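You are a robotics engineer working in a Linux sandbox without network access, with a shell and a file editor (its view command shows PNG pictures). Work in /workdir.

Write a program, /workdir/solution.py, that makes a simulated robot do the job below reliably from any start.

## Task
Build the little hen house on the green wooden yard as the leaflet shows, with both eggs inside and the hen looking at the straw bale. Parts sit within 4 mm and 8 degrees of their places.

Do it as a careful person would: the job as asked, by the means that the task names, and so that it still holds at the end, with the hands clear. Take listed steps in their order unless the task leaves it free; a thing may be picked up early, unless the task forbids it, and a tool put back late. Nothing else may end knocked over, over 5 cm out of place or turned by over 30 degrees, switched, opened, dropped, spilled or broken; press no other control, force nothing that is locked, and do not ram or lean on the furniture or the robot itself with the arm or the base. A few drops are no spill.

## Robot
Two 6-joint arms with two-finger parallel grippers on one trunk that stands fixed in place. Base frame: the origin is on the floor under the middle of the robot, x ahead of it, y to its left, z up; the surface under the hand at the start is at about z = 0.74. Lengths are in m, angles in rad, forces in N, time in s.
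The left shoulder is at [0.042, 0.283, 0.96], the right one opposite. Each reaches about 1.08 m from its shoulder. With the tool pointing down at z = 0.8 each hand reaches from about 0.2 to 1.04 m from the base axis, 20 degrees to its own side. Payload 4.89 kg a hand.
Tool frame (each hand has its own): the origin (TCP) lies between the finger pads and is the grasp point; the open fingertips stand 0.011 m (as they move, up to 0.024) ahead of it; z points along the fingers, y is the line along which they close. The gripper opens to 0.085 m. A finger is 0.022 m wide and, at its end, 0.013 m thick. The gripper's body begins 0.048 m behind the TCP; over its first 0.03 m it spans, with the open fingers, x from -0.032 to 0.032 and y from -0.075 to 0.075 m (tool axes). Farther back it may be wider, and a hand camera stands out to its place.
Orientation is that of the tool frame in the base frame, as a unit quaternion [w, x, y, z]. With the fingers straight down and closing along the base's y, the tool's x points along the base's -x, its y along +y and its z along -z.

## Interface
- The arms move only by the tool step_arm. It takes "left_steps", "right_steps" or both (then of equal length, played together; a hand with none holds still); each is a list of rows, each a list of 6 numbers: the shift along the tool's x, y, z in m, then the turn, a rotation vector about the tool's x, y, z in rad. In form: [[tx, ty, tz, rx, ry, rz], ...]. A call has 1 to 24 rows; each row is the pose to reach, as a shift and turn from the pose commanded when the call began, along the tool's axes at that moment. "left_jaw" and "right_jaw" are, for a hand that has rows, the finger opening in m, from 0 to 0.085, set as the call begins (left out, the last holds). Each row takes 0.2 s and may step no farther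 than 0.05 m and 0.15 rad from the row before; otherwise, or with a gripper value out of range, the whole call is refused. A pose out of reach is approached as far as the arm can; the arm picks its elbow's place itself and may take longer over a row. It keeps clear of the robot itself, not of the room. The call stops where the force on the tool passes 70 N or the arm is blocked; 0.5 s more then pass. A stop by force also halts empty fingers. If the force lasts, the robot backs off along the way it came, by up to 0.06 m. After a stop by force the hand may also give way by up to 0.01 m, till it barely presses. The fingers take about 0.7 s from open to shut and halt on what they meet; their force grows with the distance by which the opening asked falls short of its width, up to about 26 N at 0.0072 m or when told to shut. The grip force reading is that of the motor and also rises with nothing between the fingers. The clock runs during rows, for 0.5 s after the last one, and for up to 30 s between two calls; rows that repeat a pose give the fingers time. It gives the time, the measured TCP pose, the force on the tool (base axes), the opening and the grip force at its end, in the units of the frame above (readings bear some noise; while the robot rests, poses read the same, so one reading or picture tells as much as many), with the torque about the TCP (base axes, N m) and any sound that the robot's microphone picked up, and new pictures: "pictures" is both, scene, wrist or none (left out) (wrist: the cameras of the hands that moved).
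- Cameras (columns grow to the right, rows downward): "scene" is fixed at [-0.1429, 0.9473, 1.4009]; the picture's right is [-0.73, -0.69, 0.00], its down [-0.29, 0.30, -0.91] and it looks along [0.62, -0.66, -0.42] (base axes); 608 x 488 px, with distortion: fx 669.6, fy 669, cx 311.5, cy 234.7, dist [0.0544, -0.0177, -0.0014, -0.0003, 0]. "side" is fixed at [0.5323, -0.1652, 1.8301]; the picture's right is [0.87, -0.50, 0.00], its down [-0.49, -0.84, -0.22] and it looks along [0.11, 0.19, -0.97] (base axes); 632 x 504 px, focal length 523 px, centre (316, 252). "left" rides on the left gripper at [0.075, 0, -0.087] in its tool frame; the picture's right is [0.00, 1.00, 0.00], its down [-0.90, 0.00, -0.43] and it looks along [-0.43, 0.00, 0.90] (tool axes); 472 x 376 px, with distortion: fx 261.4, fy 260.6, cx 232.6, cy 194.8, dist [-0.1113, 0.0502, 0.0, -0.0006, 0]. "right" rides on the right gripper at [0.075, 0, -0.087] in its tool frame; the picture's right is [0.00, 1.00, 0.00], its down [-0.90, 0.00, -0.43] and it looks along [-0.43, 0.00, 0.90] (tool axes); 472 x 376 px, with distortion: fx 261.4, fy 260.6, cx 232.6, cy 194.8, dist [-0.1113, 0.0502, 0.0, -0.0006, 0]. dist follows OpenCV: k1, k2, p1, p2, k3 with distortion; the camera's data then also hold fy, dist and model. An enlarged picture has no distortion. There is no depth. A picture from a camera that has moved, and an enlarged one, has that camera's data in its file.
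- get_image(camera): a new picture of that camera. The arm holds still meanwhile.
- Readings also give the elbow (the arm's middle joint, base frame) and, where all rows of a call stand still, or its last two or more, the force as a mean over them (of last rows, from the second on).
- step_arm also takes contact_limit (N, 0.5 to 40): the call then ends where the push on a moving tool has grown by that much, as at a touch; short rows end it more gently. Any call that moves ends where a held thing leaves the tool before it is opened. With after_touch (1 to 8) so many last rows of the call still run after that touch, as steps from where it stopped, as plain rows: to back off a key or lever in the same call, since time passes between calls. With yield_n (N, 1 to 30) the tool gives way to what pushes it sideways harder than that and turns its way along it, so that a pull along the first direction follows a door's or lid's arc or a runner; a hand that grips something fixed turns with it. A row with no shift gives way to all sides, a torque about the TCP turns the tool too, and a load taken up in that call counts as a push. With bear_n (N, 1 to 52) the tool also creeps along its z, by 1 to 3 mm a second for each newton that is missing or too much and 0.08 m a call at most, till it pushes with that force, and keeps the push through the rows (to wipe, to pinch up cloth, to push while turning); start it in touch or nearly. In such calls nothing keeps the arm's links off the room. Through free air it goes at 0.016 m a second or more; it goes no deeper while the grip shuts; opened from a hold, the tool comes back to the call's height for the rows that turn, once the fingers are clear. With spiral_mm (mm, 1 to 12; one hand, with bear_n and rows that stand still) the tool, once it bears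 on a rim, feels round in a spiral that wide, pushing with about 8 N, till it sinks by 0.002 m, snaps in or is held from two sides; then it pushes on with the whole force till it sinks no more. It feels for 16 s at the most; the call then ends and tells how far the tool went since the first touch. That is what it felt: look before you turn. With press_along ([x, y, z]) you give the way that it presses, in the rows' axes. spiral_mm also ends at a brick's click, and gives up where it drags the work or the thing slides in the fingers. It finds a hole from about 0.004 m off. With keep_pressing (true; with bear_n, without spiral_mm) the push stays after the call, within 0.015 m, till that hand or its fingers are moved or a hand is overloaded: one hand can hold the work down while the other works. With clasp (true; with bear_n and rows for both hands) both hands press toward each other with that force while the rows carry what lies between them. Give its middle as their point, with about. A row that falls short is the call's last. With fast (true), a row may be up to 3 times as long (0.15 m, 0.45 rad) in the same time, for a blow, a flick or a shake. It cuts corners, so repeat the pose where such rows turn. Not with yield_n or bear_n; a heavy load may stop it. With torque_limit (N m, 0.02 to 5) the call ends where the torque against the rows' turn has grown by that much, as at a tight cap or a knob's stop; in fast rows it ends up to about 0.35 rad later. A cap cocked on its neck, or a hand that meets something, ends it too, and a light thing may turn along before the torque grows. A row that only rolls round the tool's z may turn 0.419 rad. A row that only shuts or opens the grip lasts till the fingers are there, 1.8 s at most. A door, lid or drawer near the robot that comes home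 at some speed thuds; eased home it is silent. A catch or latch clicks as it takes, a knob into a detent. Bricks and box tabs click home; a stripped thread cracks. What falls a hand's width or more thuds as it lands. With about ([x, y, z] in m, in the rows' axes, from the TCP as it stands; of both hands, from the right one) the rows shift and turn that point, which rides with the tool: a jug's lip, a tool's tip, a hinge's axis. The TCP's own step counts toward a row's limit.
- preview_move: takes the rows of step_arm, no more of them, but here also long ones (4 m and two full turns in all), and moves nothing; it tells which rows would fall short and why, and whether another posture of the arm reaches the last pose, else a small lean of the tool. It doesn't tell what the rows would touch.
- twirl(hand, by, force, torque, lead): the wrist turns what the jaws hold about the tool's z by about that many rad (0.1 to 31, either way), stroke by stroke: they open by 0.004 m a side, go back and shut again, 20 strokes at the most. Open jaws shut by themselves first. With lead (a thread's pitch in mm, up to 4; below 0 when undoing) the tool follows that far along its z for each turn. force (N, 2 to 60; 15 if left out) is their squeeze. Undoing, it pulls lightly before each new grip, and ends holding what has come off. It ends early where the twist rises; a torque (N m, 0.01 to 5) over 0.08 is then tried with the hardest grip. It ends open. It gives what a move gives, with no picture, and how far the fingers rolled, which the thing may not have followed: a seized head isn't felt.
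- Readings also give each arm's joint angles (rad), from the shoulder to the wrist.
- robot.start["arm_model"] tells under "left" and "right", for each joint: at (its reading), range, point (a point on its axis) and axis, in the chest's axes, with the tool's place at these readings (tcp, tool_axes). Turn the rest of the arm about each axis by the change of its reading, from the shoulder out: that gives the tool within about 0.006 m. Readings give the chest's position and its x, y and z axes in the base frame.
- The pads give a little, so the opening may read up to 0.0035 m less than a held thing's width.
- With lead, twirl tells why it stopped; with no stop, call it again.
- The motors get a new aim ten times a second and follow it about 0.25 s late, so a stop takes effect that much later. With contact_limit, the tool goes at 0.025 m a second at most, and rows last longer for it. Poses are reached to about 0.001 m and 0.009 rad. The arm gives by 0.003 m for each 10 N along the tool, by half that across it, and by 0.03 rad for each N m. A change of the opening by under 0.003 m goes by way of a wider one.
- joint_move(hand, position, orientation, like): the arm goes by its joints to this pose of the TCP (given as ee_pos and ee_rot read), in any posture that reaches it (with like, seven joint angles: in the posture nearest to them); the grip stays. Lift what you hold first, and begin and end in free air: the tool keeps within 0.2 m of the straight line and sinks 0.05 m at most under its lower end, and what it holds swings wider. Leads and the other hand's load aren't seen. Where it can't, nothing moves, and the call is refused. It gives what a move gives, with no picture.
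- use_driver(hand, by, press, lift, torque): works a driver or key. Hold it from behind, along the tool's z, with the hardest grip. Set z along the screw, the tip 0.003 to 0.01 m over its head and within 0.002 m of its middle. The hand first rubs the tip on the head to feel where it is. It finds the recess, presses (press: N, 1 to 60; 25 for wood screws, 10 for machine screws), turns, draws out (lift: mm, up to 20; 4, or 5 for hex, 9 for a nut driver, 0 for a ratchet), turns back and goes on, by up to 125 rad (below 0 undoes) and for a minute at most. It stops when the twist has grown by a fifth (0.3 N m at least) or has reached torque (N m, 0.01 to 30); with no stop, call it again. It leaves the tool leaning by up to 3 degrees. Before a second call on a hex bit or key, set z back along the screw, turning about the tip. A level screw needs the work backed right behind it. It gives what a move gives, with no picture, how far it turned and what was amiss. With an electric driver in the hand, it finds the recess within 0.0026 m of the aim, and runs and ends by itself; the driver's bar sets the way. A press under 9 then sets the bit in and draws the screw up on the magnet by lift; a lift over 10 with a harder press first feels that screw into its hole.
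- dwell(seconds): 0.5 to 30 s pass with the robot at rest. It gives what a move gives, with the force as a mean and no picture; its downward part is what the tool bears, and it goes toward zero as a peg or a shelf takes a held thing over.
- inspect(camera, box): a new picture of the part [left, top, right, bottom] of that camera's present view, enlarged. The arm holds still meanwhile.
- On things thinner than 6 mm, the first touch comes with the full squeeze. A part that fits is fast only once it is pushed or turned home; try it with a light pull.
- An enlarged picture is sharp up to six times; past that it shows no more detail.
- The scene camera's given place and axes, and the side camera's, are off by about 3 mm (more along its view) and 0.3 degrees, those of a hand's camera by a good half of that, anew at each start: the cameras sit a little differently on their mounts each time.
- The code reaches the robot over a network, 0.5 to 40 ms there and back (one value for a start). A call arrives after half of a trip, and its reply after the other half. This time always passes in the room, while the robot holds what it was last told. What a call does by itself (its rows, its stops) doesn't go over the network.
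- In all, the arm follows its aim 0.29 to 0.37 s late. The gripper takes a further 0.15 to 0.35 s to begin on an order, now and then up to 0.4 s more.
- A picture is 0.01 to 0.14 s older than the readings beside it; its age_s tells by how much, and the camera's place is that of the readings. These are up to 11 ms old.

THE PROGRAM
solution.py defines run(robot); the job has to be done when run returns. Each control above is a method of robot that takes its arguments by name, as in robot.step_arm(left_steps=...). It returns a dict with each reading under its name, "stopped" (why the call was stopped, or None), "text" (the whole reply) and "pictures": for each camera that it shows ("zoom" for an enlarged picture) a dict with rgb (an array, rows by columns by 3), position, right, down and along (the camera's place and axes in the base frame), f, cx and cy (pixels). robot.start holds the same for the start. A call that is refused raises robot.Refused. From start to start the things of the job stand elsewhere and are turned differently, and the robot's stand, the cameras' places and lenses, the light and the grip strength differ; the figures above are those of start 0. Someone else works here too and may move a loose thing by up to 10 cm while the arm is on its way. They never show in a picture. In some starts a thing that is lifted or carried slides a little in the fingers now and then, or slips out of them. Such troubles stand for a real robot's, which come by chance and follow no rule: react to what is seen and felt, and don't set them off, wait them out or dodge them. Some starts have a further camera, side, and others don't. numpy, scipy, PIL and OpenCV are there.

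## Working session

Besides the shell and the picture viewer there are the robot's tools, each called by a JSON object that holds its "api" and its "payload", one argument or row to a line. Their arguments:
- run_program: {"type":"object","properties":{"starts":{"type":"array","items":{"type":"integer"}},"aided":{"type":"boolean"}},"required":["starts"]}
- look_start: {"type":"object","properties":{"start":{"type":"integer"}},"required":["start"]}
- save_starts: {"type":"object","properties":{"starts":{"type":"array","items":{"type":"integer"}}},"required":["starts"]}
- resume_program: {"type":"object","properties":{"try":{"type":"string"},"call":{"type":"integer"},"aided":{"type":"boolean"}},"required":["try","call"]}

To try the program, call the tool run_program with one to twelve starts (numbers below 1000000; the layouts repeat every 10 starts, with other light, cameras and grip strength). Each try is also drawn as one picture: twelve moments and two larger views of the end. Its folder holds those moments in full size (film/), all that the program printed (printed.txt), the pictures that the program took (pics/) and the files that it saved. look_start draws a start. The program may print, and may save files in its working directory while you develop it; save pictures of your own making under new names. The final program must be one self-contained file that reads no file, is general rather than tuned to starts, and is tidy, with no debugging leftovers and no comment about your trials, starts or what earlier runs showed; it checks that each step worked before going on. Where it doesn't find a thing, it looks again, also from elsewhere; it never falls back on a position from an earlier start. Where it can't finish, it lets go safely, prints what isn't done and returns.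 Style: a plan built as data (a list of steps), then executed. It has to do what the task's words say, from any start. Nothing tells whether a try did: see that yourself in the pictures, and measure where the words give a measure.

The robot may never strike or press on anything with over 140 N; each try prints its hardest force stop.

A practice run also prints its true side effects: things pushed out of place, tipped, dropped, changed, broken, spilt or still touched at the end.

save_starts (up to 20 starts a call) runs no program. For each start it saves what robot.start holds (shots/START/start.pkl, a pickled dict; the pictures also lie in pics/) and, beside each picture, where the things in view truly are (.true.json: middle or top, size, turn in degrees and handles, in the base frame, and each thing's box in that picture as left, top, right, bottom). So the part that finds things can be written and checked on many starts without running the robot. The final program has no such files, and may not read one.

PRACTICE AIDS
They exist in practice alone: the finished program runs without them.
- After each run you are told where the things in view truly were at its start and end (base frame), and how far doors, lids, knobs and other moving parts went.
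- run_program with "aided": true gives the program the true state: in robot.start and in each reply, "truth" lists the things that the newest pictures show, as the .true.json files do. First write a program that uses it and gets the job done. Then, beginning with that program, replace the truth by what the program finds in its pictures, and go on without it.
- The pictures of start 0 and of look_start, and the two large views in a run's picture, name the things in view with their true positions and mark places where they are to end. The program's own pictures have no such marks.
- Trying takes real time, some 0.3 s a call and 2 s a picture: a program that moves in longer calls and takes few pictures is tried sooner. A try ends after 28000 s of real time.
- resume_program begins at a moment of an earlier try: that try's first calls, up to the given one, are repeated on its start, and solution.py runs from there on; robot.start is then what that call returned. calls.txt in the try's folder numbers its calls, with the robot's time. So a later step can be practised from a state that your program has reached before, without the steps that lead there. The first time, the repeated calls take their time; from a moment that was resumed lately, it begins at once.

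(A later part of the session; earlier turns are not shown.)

```bash
cd /workdir; ls; ls runs; wc -l src/*.py dev/*.py; cat dev/b.sh
```

```text
dev
pics
runs
shots
solution.py
src
start0
v
002_start0
003_start0
004_start0
005_start10
006_start10
007_start20
008_start0
009_start0
010_start30
010_start33
010_start35
011_start31
011_start32
011_start34
011_start36
011_start37
011_start38
011_start39
012_start40
012_start45
   263 src/10_shapes.py
   134 src/20_parts.py
    39 src/25_plan.py
   450 src/30_vision.py
   287 src/40_robot.py
   185 src/50_grasps.py
   185 src/60_site.py
   272 src/70_main.py
    55 dev/base0.py
    29 dev/cal1.py
    32 dev/cal2.py
    36 dev/cal3.py
    85 dev/debug.py
    56 dev/dv.py
    47 dev/e1.py
    31 dev/e2.py
     3 dev/e3.py
    17 dev/mkscene.py
    13 dev/mont.py
    16 dev/plot.py
    12 dev/t1.py
    23 dev/t2.py
    14 dev/t3.py
    16 dev/t4.py
    19 dev/t5.py
    19 dev/xtools.py
  2338 total
#!/bin/bash
# dev/b.sh [final | experiment.py]
cd /workdir
if [ "$1" = final ]; then cat src/*.py > solution.py; else cat src/*.py dev/debug.py $1 > solution.py; fi
python3 -m py_compile solution.py && python3 -m pyflakes solution.py 2>/dev/null; rm -rf __pycache__; wc -l solution.py
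```

```bash
cd /workdir; cat runs/012_start45/log.txt | cut -c1-220 | head -300
```

```text
   0/   1 find_yard 
  10/   4  rated [('YARD', 1321, 0.58), ('YARD', -1601, 0.05), ('YARD', -1733, 0.03), ('YARD', -1741, 0.04)] [823.8 -24.8 775.5] tilt 0.0 yaw 0.1 ov/001_r_YARD
  58/   6  fit [ 1.39 -0.13 -1.21  0.    0.   -0.26] [-1.06 -3.23 -0.72  0.18 -0.04 -0.03] [ 0.25  0.85  1.73 -0.02 -0.03  0.13] ov/002_fit
  58/   6 recover 
  58/   6  find_lost 
  58/   6   survey 
 109/  10    rated [('LEAF', -1036, 0.21), ('LEAF', -1115, 0.2), ('LEAF', -1186, 0.18), ('LEAF', -1285, 0.18)] [ 244.1 -132.   -28.2] tilt 0.0 yaw 4.4 ov/003_r_LEAFLET
 109/  13    rated [('POST', -94, 0.29), ('POST', -158, 0.32), ('POST', -186, 0.29), ('POST', -514, 0.26)] [ -27.1 -531.8  -25.2] tilt 0.0 yaw -0.1 ov/004_r_POST_RACK
 109/  17    rated [('WALL', 194, 0.39), ('WALL', -326, 0.28), ('WALL', -666, 0.22), ('WALL', -925, 0.2)] [  83.4 -280.1  -24.8] tilt 0.0 yaw 0.1 ov/005_r_WALL_RACK
 109/  21    rated [('TRAY', 818, 0.61), ('TRAY', -81, 0.32), ('TRAY', -118, 0.31), ('TRAY', -498, 0.21)] [ -80.2 -335.9  -25.2] tilt 0.0 yaw -0.0 ov/006_r_TRAY
 137/  22    measure TRAY share 0.64 w 632 moved [-0.17 -0.37  0.01] [ 0.   -0.    0.03] [ -80.4 -336.2  -25.2] tilt 0.0 yaw 0.0 ov/007_TRAY
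 137/  23    rated [('hen', 171, 0.5), ('egg', -59, 0.02), ('weat', -252, 0.0), ('weat', -267, 0.0), ('weat', -274, 0.0)] [-116.2 -370.6  -20.8] tilt 0.7 yaw -89.7 
 137/  24    rated [('egg', 70, 0.66), ('weat', -266, 0.0), ('weat', -267, 0.0), ('weat', -274, 0.0), ('weat', -282, 0.0)] [-116.4 -290.3  -13.3] tilt 0.5 yaw -0.1 
 137/  25    rated [('egg', -45, 0.07), ('weat', -238, 0.0), ('weat', -248, 0.0), ('weat', -254, 0.0), ('weat', -256, 0.0)] [ -43.3 -382.8  -12.7] tilt 0.2 yaw -0.0 
 137/  26    rated [('egg', 61, 0.63), ('weat', -257, 0.0), ('weat', -257, 0.0), ('weat', -265, 0.0), ('weat', -270, 0.0)] [ -44.2 -290.3  -13.1] tilt 0.5 yaw -0.0 
 137/  27    rated [('hen', 164, 0.5), ('egg', -57, 0.02), ('weat', -252, 0.0), ('weat', -267, 0.0), ('weat', -276, 0.0)] [-116.2 -370.5  -20.8] tilt 0.8 yaw -89.7 
 137/  28    rated [('egg', 68, 0.66), ('weat', -266, 0.0), ('weat', -271, 0.0), ('weat', -274, 0.0), ('weat', -285, 0.0)] [-116.4 -290.3  -13.3] tilt 0.4 yaw 0.0 
 137/  29    rated [('egg', -49, 0.05), ('weat', -238, 0.0), ('weat', -249, 0.0), ('weat', -256, 0.0), ('weat', -256, 0.0)] [ -43.6 -380.6  -12.7] tilt 0.2 yaw 0.0 
 137/  31    rated [('egg', 62, 0.64), ('weat', -253, 0.0), ('weat', -258, 0.0), ('weat', -264, 0.0), ('weat', -267, 0.0)] [ -44.2 -290.3  -13.1] tilt 0.5 yaw -0.0 
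 137/  31    find roof
 137/  38     rated [('roof', 816, 0.47), ('roof', -1274, 0.01), ('roof', -1323, 0.01), ('roof', -1324, 0.0), ('roof', -1326, 0.01)] [133.2 337.4  30. ] tilt 2.7 yaw -78.6 ov/008_r_roof
 174/  42     rated [('roof', 12, 0.35), ('roof', -906, 0.05), ('roof', -950, 0.01), ('roof', -1179, 0.02), ('roof', -1224, 0.03)] [133.2 337.5  29.7] tilt 2.6 yaw 101.3 ov/009_r_roof
 174/  44     rated [('roof', -13, 0.34), ('roof', -916, 0.06), ('roof', -921, 0.02), ('roof', -1045, 0.01), ('roof', -1118, 0.09)] [133.2 337.5  29.6] tilt 2.6 yaw -78.7 ov/010_r_roof
 174/  44    find -> False
 174/  44    find gable
 174/  51     rated [('gabl', -176, 0.08), ('gabl', -213, 0.06), ('gabl', -297, 0.06), ('gabl', -331, 0.07), ('gabl', -347, 0.04)] [ -36.  -380.   -19.4] tilt 102.9 yaw -41.3 ov/011_r_gable
 174/  51    find -> False
 174/  51    find gable
 174/  59     rated [('gabl', -196, 0.08), ('gabl', -228, 0.05), ('gabl', -244, 0.06), ('gabl', -268, 0.06), ('gabl', -283, 0.08)] [ -29.6 -377.2  -23.7] tilt 98.2 yaw -45.5 ov/012_r_gable
 213/  62     rated [('gabl', 459, 0.69)] [  83.3 -169.7   -7.8] tilt 0.0 yaw 180.0 ov/013_r_gable
 213/  62     rated [('gabl', 122, 0.44), ('gabl', -387, 0.05)] [  83.3 -169.7   -7.8] tilt 0.0 yaw 0.0 ov/014_r_gable
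 213/  62    find -> True
 213/  62    find plain wall
 213/  71     rated [('plai', -71, 0.31), ('plai', -115, 0.31), ('plai', -161, 0.29), ('plai', -190, 0.26), ('plai', -283, 0.24)] [  77.4 -279.7  -23.9] tilt 2.4 yaw 155.7 ov/015_r_plain_wall
 241/  78     rated [('plai', -34, 0.32), ('plai', -80, 0.25), ('plai', -81, 0.26), ('plai', -131, 0.18), ('plai', -145, 0.15)] [ 115.9 -354.7   34.3] tilt 92.7 yaw 96.1 ov/016_r_plain_wall
 241/  80     rated [('plai', -166, 0.22), ('plai', -211, 0.19), ('plai', -244, 0.17), ('plai', -262, 0.16), ('plai', -276, 0.09)] [  78.1 -279.6  -23.5] tilt 2.6 yaw 155.2 ov/017_r_plain_wall
 263/  87     rated [('plai', -112, 0.26), ('plai', -142, 0.24), ('plai', -166, 0.22), ('plai', -171, 0.22), ('plai', -185, 0.16)] [  84.5 -372.8  -27.9] tilt 10.9 yaw 4.0 ov/018_r_plain_wall
 263/  89     rated [('plai', -204, 0.19), ('plai', -211, 0.2), ('plai', -254, 0.1), ('plai', -279, 0.08), ('plai', -288, 0.12)] [ 121.5 -355.1   14.8] tilt 89.9 yaw -89.8 ov/019_r_plain_wall
 263/  89    find -> False
 263/  89    find doorway wall
 263/  97     rated [('door', -499, 0.14), ('door', -802, 0.13), ('door', -1000, 0.08), ('door', -1304, 0.14), ('door', -1317, 0.15)] [  88.7 -389.   -24.5] tilt 4.9 yaw -179.1 ov/020_r_doorway_wall
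 296/ 104     rated [('door', -557, 0.12), ('door', -595, 0.01), ('door', -611, 0.12), ('door', -697, 0.06), ('door', -725, 0.07)] [  47.9 -396.9   -0.8] tilt 56.3 yaw -32.0 ov/021_r_doorway_wall
 296/ 105     rated [('door', -412, 0.01), ('door', -707, 0.09), ('door', -769, 0.04), ('door', -793, 0.07), ('door', -889, 0.01)] [  51.2 -361.4  -19.4] tilt 8.0 yaw -84.7 ov/022_r_doorway_wall
 296/ 105    find -> False
 296/ 105    find window wall
 296/ 114     rated [('wind', 60, 0.38), ('wind', 33, 0.37), ('wind', -50, 0.32), ('wind', -270, 0.18), ('wind', -534, 0.17)] [  41.6 -396.7   11.6] tilt 85.2 yaw 134.5 ov/023_r_window_wall
 325/ 121     rated [('wind', -209, 0.06), ('wind', -227, 0.11), ('wind', -270, 0.04), ('wind', -273, 0.05), ('wind', -302, 0.18)] [ 174.5 -320.1  -14.6] tilt 42.5 yaw -105.0 ov/024_r_window_wall
 325/ 122     rated [('wind', 473, 0.62), ('wind', -121, 0.26), ('wind', -198, 0.23), ('wind', -291, 0.15), ('wind', -411, 0.11)] [  83.7 -389.7  -22.2] tilt 2.5 yaw -180.0 ov/025_r_window_wall
 325/ 122    find -> True
 325/ 122    find window wall
 325/ 131     rated [('wind', 73, 0.39), ('wind', -71, 0.32), ('wind', -124, 0.29), ('wind', -267, 0.23), ('wind', -625, 0.13)] [  95.9 -352.8   68.3] tilt 159.5 yaw -173.7 ov/026_r_window_wall
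 355/ 138     rated [('wind', -236, 0.17), ('wind', -268, 0.07), ('wind', -293, 0.06), ('wind', -304, 0.08), ('wind', -307, 0.05)] [ 138.3 -338.9  -10.5] tilt 90.6 yaw 90.9 ov/027_r_window_wall
 355/ 139     rated [('wind', -309, 0.06), ('wind', -382, 0.13), ('wind', -383, 0.13), ('wind', -395, 0.12), ('wind', -415, 0.11)] [  65.6 -273.8   26.1] tilt 96.4 yaw 1.3 ov/028_r_window_wall
 378/ 147     rated [('wind', -233, 0.08), ('wind', -244, 0.1), ('wind', -253, 0.08), ('wind', -276, 0.17), ('wind', -286, 0.16)] [  38.8 -303.3   62.3] tilt 176.9 yaw -101.9 ov/029_r_window_wall
 378/ 149     rated [('wind', -244, 0.1), ('wind', -335, 0.06), ('wind', -402, 0.1), ('wind', -415, 0.04), ('wind', -436, 0.08)] [  32.4 -304.2   59. ] tilt 172.4 yaw -92.4 ov/030_r_window_wall
 378/ 149    find -> False
 378/ 149    find post
 378/ 158     rated [('post', -658, 0.11), ('post', -671, 0.17), ('post', -684, 0.17), ('post', -794, 0.15), ('post', -847, 0.1)] [-61.  191.1  19.2] tilt 113.9 yaw 14.9 
 420/ 164     rated [('post', -79, 0.03), ('post', -102, 0.1), ('post', -137, 0.08), ('post', -263, 0.18), ('post', -303, 0.13)] [ 15.5 175.8 108.3] tilt 160.3 yaw 88.3 
 420/ 164     rated [('post', -269, 0.18), ('post', -376, 0.08)] [ 41.3 165.8 -16.2] tilt 90.0 yaw 90.0 
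 440/ 169     rated [('post', -461, 0.08), ('post', -474, 0.09), ('post', -503, 0.07), ('post', -506, 0.05), ('post', -522, 0.07)] [-57.5 181.9  -6.6] tilt 98.9 yaw 69.9 
 440/ 171     rated [('post', -416, 0.04), ('post', -425, 0.1), ('post', -502, 0.08), ('post', -512, 0.07), ('post', -513, 0.08)] [ -7.8 189.1 -25.7] tilt 90.3 yaw 100.9 
 458/ 177     rated [('post', -2, 0.32), ('post', -6, 0.3), ('post', -88, 0.15), ('post', -96, 0.17), ('post', -167, 0.1)] [ 19.8 218.7 139.7] tilt 90.1 yaw 90.1 
 458/ 179     rated [('post', -435, 0.07), ('post', -464, 0.07), ('post', -477, 0.07), ('post', -513, 0.06), ('post', -542, 0.05)] [ -8.8 190.9 -26.4] tilt 89.9 yaw 107.2 
 458/ 179    find -> False
 458/ 179    find post
 458/ 186     rated [('post', -661, 0.13), ('post', -735, 0.18), ('post', -807, 0.14), ('post', -923, 0.11), ('post', -1499, 0.17)] [-142.7  162.8  -19.8] tilt 66.4 yaw -117.9 
 486/ 192     rated [('post', -40, 0.16), ('post', -47, 0.1), ('post', -64, 0.12), ('post', -107, 0.08), ('post', -317, 0.09)] [ 28.5 206.2  50. ] tilt 134.6 yaw -20.9 
 486/ 193     rated [('post', -416, 0.11), ('post', -426, 0.07), ('post', -577, 0.05)] [ 41.9 171.2 -20.3] tilt 88.9 yaw 88.7 
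 511/ 199     rated [('post', -47, 0.17), ('post', -115, 0.05), ('post', -172, 0.07), ('post', -181, 0.07), ('post', -197, 0.04)] [ 40.8 219.4  19.5] tilt 65.2 yaw 43.9 
 511/ 200     rated [('post', -597, 0.01), ('post', -619, 0.01), ('post', -646, 0.01), ('post', -652, 0.02)] [-146.5  165.2  -16. ] tilt 95.4 yaw -38.8 
 511/ 200    find -> False
 511/ 200    find post
 511/ 210     rated [('post', -690, 0.18), ('post', -772, 0.18), ('post', -823, 0.13), ('post', -828, 0.14), ('post', -910, 0.13)] [-47.9 165.5 -16.7] tilt 89.8 yaw -90.1 
 539/ 216     rated [('post', -64, 0.04), ('post', -118, 0.03), ('post', -338, 0.13), ('post', -372, 0.12), ('post', -380, 0.11)] [-33.3 162.2  75.3] tilt 154.1 yaw -25.4 
 539/ 217     rated [('post', -528, 0.03), ('post', -569, 0.02)] [134.9 159.6 -21.1] tilt 91.8 yaw 21.9 
 563/ 220     rated [('post', -435, 0.09)] [ 31.4 179.8 -17.2] tilt 85.5 yaw 145.2 
 563/ 221     rated [('post', -549, 0.04), ('post', -564, 0.01), ('post', -588, 0.04), ('post', -619, 0.01), ('post', -704, 0.02)] [ -7.6 185.9 -25.6] tilt 81.3 yaw -167.7 
 578/ 228     rated [('post', -64, 0.04), ('post', -132, 0.07), ('post', -325, 0.11), ('post', -343, 0.11), ('post', -370, 0.14)] [124.6 158.6 -16.1] tilt 76.0 yaw 29.3 
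 578/ 229     rated [('post', -458, 0.07), ('post', -532, 0.05), ('post', -540, 0.04), ('post', -547, 0.07), ('post', -637, 0.04)] [-69.9 165.3 -28.9] tilt 86.6 yaw -87.1 
 578/ 229    find -> False
 578/ 229    find post
 578/ 239     rated [('post', -616, 0.18), ('post', -649, 0.15), ('post', -706, 0.18), ('post', -834, 0.17), ('post', -844, 0.17)] [-48.  166.  -16.6] tilt 89.2 yaw -83.8 
 610/ 246     rated [('post', -50, 0.03), ('post', -95, 0.02), ('post', -120, 0.07), ('post', -209, 0.12), ('post', -251, 0.17)] [151.3 172.2 -20.6] tilt 76.9 yaw -106.4 
 610/ 247     rated [('post', -537, 0.06), ('post', -562, 0.03)] [ 43.1 167.4 -22.6] tilt 87.0 yaw 91.1 
 636/ 252     rated [('post', -450, 0.09), ('post', -466, 0.09), ('post', -467, 0.12), ('post', -520, 0.07)] [ 31.5 194.9  -8.9] tilt 90.0 yaw 88.6 
 636/ 253     rated [('post', -636, 0.04), ('post', -653, 0.02), ('post', -673, 0.03), ('post', -712, 0.01), ('post', -727, 0.01)] [-109.9  162.4    7.8] tilt 107.0 yaw -36.3 
 655/ 260     rated [('post', -272, 0.14), ('post', -347, 0.11), ('post', -364, 0.06), ('post', -387, 0.08), ('post', -474, 0.08)] [-39.8 200.4  -9.2] tilt 90.0 yaw -91.3 
 655/ 262     rated [('post', -472, 0.03), ('post', -511, 0.05), ('post', -518, 0.05), ('post', -610, 0.04), ('post', -631, 0.02)] [-90.  171.7 -24.6] tilt 92.4 yaw -54.1 
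 655/ 262    find -> False
 655/ 262    find nest
 655/ 270     rated [('nest', 1095, 0.72), ('nest', 487, 0.67), ('nest', -310, 0.08), ('nest', -320, 0.08), ('nest', -349, 0.08)] [ -44.4 -194.8  -25.8] tilt 1.1 yaw 179.7 ov/031_r_nest
 694/ 276     rated [('nest', 545, 0.75), ('nest', 313, 0.78), ('nest', 313, 0.78), ('nest', 61, 0.77), ('nest', 41, 0.61)] [ -33.3 -180.3  -25.9] tilt 0.4 yaw 178.8 ov/032_r_nest
 694/ 277     rated [('nest', -212, 0.08), ('nest', -385, 0.08)] [ -43.6 -199.2   -4. ] tilt 177.2 yaw 177.5 ov/033_r_nest
 694/ 277    find -> True
 694/ 277    find weather vane
 694/ 284     rated [('weat', -8, 0.34), ('weat', -45, 0.3), ('weat', -106, 0.24), ('weat', -108, 0.25), ('weat', -112, 0.24)] [  54.2 -215.3   -6.7] tilt 38.3 yaw 2.3 ov/034_r_weather_vane
 720/ 289     rated [('weat', 13, 0.47), ('weat', 10, 0.44), ('weat', 0, 0.0), ('weat', -2, 0.12), ('weat', -3, 0.29)] [  61.4 -184.7   86.5] tilt 103.1 yaw -39.7 ov/035_r_weather_vane
 720/ 290     rated [('weat', -246, 0.02)] [  53.3 -215.3   -5.5] tilt 35.1 yaw -1.7 ov/036_r_weather_vane
 720/ 290    find -> True
 720/ 290    find straw bale
 720/ 297     rated [('stra', 337, 0.74), ('stra', 132, 0.49), ('stra', -226, 0.13), ('stra', -264, 0.11), ('stra', -289, 0.06)] [-113.  -164.2  -25.7] tilt 2.3 yaw -102.5 ov/037_r_straw_bale
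 754/ 301     rated [('stra', 172, 0.65), ('stra', -21, 0.31)] [-101.6 -148.7  -26.6] tilt 1.3 yaw 75.3 ov/038_r_straw_bale
 754/ 302     rated [('stra', -178, 0.07), ('stra', -181, 0.07)] [-123.3 -162.5  -17.3] tilt 59.5 yaw 76.6 ov/039_r_straw_bale
 754/ 302    find -> True
 754/ 302    find ceiling frame
 754/ 306     rated [('ceil', 2478, 0.65), ('ceil', 167, 0.37), ('ceil', -152, 0.33), ('ceil', -469, 0.29)] [-95.5 369.1 -25.4] tilt 0.2 yaw -15.4 ov/040_r_ceiling_frame
 786/ 309     rated [('ceil', 374, 0.43), ('ceil', -493, 0.23), ('ceil', -612, 0.2), ('ceil', -1021, 0.11)] [-73.4 384.7 -25.9] tilt 0.1 yaw -16.6 ov/041_r_ceiling_frame
 786/ 310     rated [('ceil', -716, 0.17), ('ceil', -875, 0.13), ('ceil', -966, 0.1), ('ceil', -1118, 0.06)] [-85.3 394.5 -25.7] tilt 3.0 yaw -16.5 ov/042_r_ceiling_frame
 786/ 310    find -> True
 786/ 310   survey -> [('TRAY', '[ -80.4 -336.2  -25.2] tilt 0.0 yaw 0.0'), 'hen', 'egg', 'egg', 'gabl', 'wind', 'nest', 'weat', 'stra', 'ceil']
 786/ 310 build ======== nest call 220
 786/ 314  pick_up right cost 74(22) w 68 tip [ 0.  0. 10.] lean 0>21 cam 179
 802/ 315   measure nest share 0.75 w 200 moved [ 0.25  0.18 -0.44] [-0.18 -0.14 -0.01] [ -33.1 -180.2  -26.3] tilt 0.5 yaw 178.8 ov/043_nest
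 813/ 315   move r {'contact_limit': 20} tip [ -32.5 -179.3   -1.5] tilt 0.3 yaw 178.9 F [-0.9, -0.1, -1.0] w 68.0 
 813/ 315  pick_up -> width 68.0
 822/ 316  measure nest share 0.71 w 344 moved [-0.51 -0.17 -0.07] [-0.49 -0.23 -0.04] [-0.8  0.3 17.3] tilt 0.5 yaw 179.9 ov/044_nest
 822/ 316  fit [ 0.19 -0.03 -0.27  0.05 -0.03  0.04] [-0.11 -0.01 -0.08 -0.   -0.01 -0.  ] [ 0.1  -0.08 -0.03  0.02  0.02  0.  ] ov/045_fit
 822/ 316  insert lean 1>-115 cam 180
 829/ 316   move r {'contact_limit': 3} tip [ 0.6 -0.4  2.1] tilt 0.2 yaw 180.0 F [0.5, -0.4, -0.4] w 68.0 
 840/ 316   move r {'contact_limit': 3} tip [ 0.4 -0.4 -0.5] tilt 0.2 yaw 180.0 F [0.3, 0.5, 0.7] w 68.0 CONTACT
 851/ 316   move r {'contact_limit': 3} tip [-0.3 -0.2 -0.5] tilt 0.2 yaw 180.0 F [-0.2, -0.4, -0.2] w 68.0 CONTACT
 862/ 316   move r {'contact_limit': 3} tip [-0.5 -0.6 -0.5] tilt 0.2 yaw 180.0 F [-0.3, -0.3, -0.2] w 68.0 CONTACT
 879/ 316   move r {'bear_n': 5, 'spiral_mm': 2} tip [-1.7  0.5 -0.4] tilt 0.4 yaw 179.1 F [-0.8, -3.8, 5.5] w 68.0 
 882/ 316  insert -> False
 885/ 317  measure nest share 0.72 w 341 moved [ 0.19  0.09 -0.18] [0.15 0.17 0.12] [-1.   2.1 17.4] tilt 0.6 yaw -179.0 ov/046_nest
 885/ 317  fit [ 0.12 -0.03 -0.18  0.03 -0.09  0.08] [-0.09 -0.05 -0.03  0.   -0.01 -0.  ] [ 0.11 -0.02 -0.02  0.01  0.02  0.  ] ov/047_fit
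 885/ 317  insert lean 0>-113 cam 180
 889/ 317   move r {'contact_limit': 3} tip [0.3 0.2 1.8] tilt 0.2 yaw -179.9 F [0.5, -0.5, 0.8] w 68.0 
 899/ 318   move r {'contact_limit': 3} tip [-0.3  1.1 -0.3] tilt 0.2 yaw -179.9 F [0.6, 0.0, 0.5] w 68.0 CONTACT
 907/ 318   move r {'contact_limit': 3} tip [ 0.1  0.  -0.5] tilt 0.1 yaw -179.9 F [0.1, -0.1, -0.5] w 68.0 CONTACT
 918/ 318   move r {'contact_limit': 3} tip [-0.1 -0.3 -0.3] tilt 0.2 yaw -179.9 F [-0.2, 0.3, 0.4] w 68.0 CONTACT
 936/ 318   move r {'bear_n': 5, 'spiral_mm': 2} tip [-0.6 -2.  -0.3] tilt 0.4 yaw 179.4 F [2.2, -0.2, 2.7] w 68.0 
 938/ 318  insert -> False
 942/ 319  measure nest share 0.73 w 359 moved [ 0.04  0.02 -0.2 ] [ 0.04  0.03 -0.08] [-0.6 -0.6 18. ] tilt 0.3 yaw -179.3 ov/048_nest
 942/ 319  fit [ 0.2  -0.02 -0.23 -0.   -0.05 -0.  ] [-0.05  0.04 -0.04 -0.   -0.   -0.  ] [ 0.05 -0.06 -0.03  0.01  0.01  0.  ] ov/049_fit
 942/ 319  insert lean 0>-117 cam 180
 946/ 319   move r {'contact_limit': 3} tip [-0.4  0.4  2.3] tilt 0.3 yaw -179.7 F [0.1, -0.6, 0.1] w 68.0 
 957/ 319   move r {'contact_limit': 3} tip [ 0.4  0.3 -0.4] tilt 0.3 yaw -179.7 F [0.4, -0.2, 0.4] w 68.0 CONTACT
 968/ 319   move r {'contact_limit': 3} tip [ 0.2  0.1 -0.5] tilt 0.3 yaw -179.7 F [0.9, 0.5, 0.6] w 68.0 CONTACT
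 970/ 319   move r {'contact_limit': 3} tip [ 0.   0.6 -0.5] tilt 0.3 yaw -179.7 F [0.2, -0.3, 1.0] w 68.0 CONTACT
 988/ 319   move r {'bear_n': 5, 'spiral_mm': 2} tip [-1.  -1.3 -0.8] tilt 0.0 yaw 179.1 F [1.9, -1.8, 4.4] w 68.0 
 991/ 319  insert -> False
 994/ 320  measure nest share 0.71 w 341 moved [ 0.22 -0.07 -0.27] [-0.01 -0.15  0.05] [-1.5  1.5 17.7] tilt 0.3 yaw -178.8 ov/050_nest
 994/ 320  fit [ 0.12 -0.04 -0.16 -0.02  0.03 -0.02] [-0.09 -0.02 -0.04 -0.   -0.01 -0.  ] [ 0.08 -0.03 -0.03  0.01  0.01  0.  ] ov/051_fit
 994/ 320  insert lean 0>-130 cam 180
 997/ 320   move r {'contact_limit': 3} tip [-0.4 -0.9  1.5] tilt 0.4 yaw -179.9 F [0.5, 0.7, -0.2] w 68.0 
1008/ 320   move r {'contact_limit': 3} tip [ 0.7  0.7 -0.3] tilt 0.3 yaw -179.9 F [0.7, 0.4, 1.3] w 68.0 CONTACT
1019/ 320   move r {'contact_limit': 3} tip [-0.1  0.5 -0.4] tilt 0.2 yaw -179.9 F [0.4, -0.1, -0.1] w 68.0 CONTACT
1030/ 320   move r {'contact_limit': 3} tip [-0.3  0.2 -0.4] tilt 0.2 yaw -179.9 F [0.9, 0.0, 0.4] w 68.0 CONTACT
1048/ 320   move r {'bear_n': 5, 'spiral_mm': 2} tip [-1.2 -1.3 -0.6] tilt 0.1 yaw 179.5 F [2.2, 0.8, 4.6] w 68.0 
1050/ 320  insert -> False
1053/ 321  measure nest share 0.71 w 346 moved [-0.02  0.17 -0.13] [-0.03  0.04 -0.02] [-1.7 -0.4 17.5] tilt 0.1 yaw -179.2 ov/052_nest
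1053/ 322  fit [ 0.15 -0.02 -0.18  0.05 -0.09  0.01] [-0.11 -0.02 -0.04 -0.   -0.01 -0.  ] [ 0.11 -0.03 -0.03  0.01  0.02  0.  ] ov/053_fit
1053/ 322  insert lean 1>-129 cam 180
1059/ 322   move r {'contact_limit': 3} tip [-0.5  0.3  2.2] tilt 0.1 yaw 179.9 F [-0.5, -0.3, -0.8] w 68.0 
1069/ 322   move r {'contact_limit': 3} tip [ 0.6 -0.8 -0.8] tilt 0.1 yaw 179.9 F [0.2, -0.8, 1.3] w 68.0 CONTACT
1080/ 322   move r {'contact_limit': 3} tip [-0.3 -1.  -0.5] tilt 0.1 yaw 179.9 F [-0.7, -0.2, -0.5] w 68.0 CONTACT
1083/ 322   move r {'contact_limit': 3} tip [ 0.2 -0.2 -0.7] tilt 0.1 yaw 179.9 F [0.3, -0.7, 0.6] w 68.0 CONTACT
1100/ 322   move r {'bear_n': 5, 'spiral_mm': 2} tip [-0.5 -1.8 -0.6] tilt 0.0 yaw 179.1 F [0.8, 0.2, 3.2] w 68.0 
1103/ 322  insert -> False
1106/ 323  measure nest share 0.72 w 349 moved [ 0.16 -0.11 -0.27] [0.04 0.1  0.03] [-1.6 -0.7 17.5] tilt 0.1 yaw -179.1 ov/054_nest
1106/ 323  fit [ 0.1  -0.04 -0.14  0.   -0.03  0.01] [-0.09 -0.01 -0.03 -0.   -0.01 -0.  ] [ 0.07 -0.03 -0.03  0.01  0.01  0.  ] ov/055_fit
1106/ 323  insert lean 1>-126 cam 180
1111/ 323   move r {'contact_limit': 3} tip [-0.9  1.4  2.3] tilt 0.1 yaw -179.6 F [1.0, 0.1, 0.0] w 68.0 
1121/ 323   move r {'contact_limit': 3} tip [-0.7  0.5 -0.4] tilt 0.1 yaw -179.6 F [-0.2, 0.5, -0.7] w 68.0 CONTACT
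1125/ 323   move r {'contact_limit': 3} tip [ 0.4 -0.6 -0.5] tilt 0.1 yaw -179.6 F [0.0, 1.9, 1.2] w 68.0 CONTACT
1136/ 323   move r {'contact_limit': 3} tip [ 0.2  0.  -0.5] tilt 0.1 yaw -179.6 F [1.8, 0.0, 1.6] w 68.0 CONTACT
1153/ 323   move r {'bear_n': 5, 'spiral_mm': 2} tip [-0.7 -1.6 -0.6] tilt 0.3 yaw 179.2 F [0.5, -2.1, 5.1] w 68.0 
1156/ 323  insert -> False
1159/ 324  measure nest share 0.72 w 348 moved [ 0.24  0.05 -0.34] [ 0.12  0.51 -0.01] [-1.8 -0.2 16.4] tilt 0.8 yaw -179.2 ov/056_nest
1159/ 324  fit [ 0.22 -0.06 -0.27  0.02 -0.47 -0.06] [-0.09  0.   -0.05 -0.   -0.01 -0.  ] [ 0.08 -0.03 -0.03  0.01  0.01  0.  ] ov/057_fit
1159/ 324  insert lean 0>-130 cam 180
1163/ 324   move r {'contact_limit': 3} tip [-0.9  0.1  2.9] tilt 0.2 yaw -179.6 F [0.5, 0.1, 0.6] w 68.0 
1173/ 324   move r {'contact_limit': 3} tip [ 1.2  0.2 -0.5] tilt 0.1 yaw -179.6 F [0.2, 0.3, 0.4] w 68.0 CONTACT
1184/ 324   move r {'contact_limit': 3} tip [ 0.8  0.3 -0.3] tilt 0.1 yaw -179.6 F [-0.2, -0.9, 0.6] w 68.0 CONTACT
1196/ 324   move r {'contact_limit': 3} tip [ 0.4 -0.3 -0.2] tilt 0.1 yaw -179.6 F [0.8, 0.0, 0.6] w 68.0 CONTACT
1213/ 324   move r {'bear_n': 5, 'spiral_mm': 2} tip [ 1.4 -1.4 -0.4] tilt 0.3 yaw 178.9 F [1.1, 3.5, 4.3] w 68.0 
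1216/ 324  insert -> False
1216/ 324  put_aside 
1226/ 325   move r {'contact_limit': 3} tip [-115.9  218.9   -0.7] tilt 0.8 yaw 179.5 F [-7.3, -0.2, -0.8] w 68.0 CONTACT
1231/ 325  TROUBLE the nest won't go in
1231/ 325 Traceback (most recent call last):
  File "solution.py", line 1896, in run
    (EXPERIMENT(b) if 'EXPERIMENT' in globals() else b.work()); b.finish()
     ~~~~~~~~~~^^^
  File "solution.py", line 1903, in EXPERIMENT
    for step in PLAN[:4]: b.build(step)
                          ~~~~~~~^^^^^^
  File "solution.py", line 1866, in g
    try: r = f(self, *a, **k)
             ~^^^^^^^^^^^^^^^
  File "solution.py", line 1730, in build
    raise Trouble(f"the {step.name} won't go in")
<run_path>.Trouble: the nest won't go in

1231/ 325 yard [825.19 -24.97 774.27] real 1893 calls 488
```

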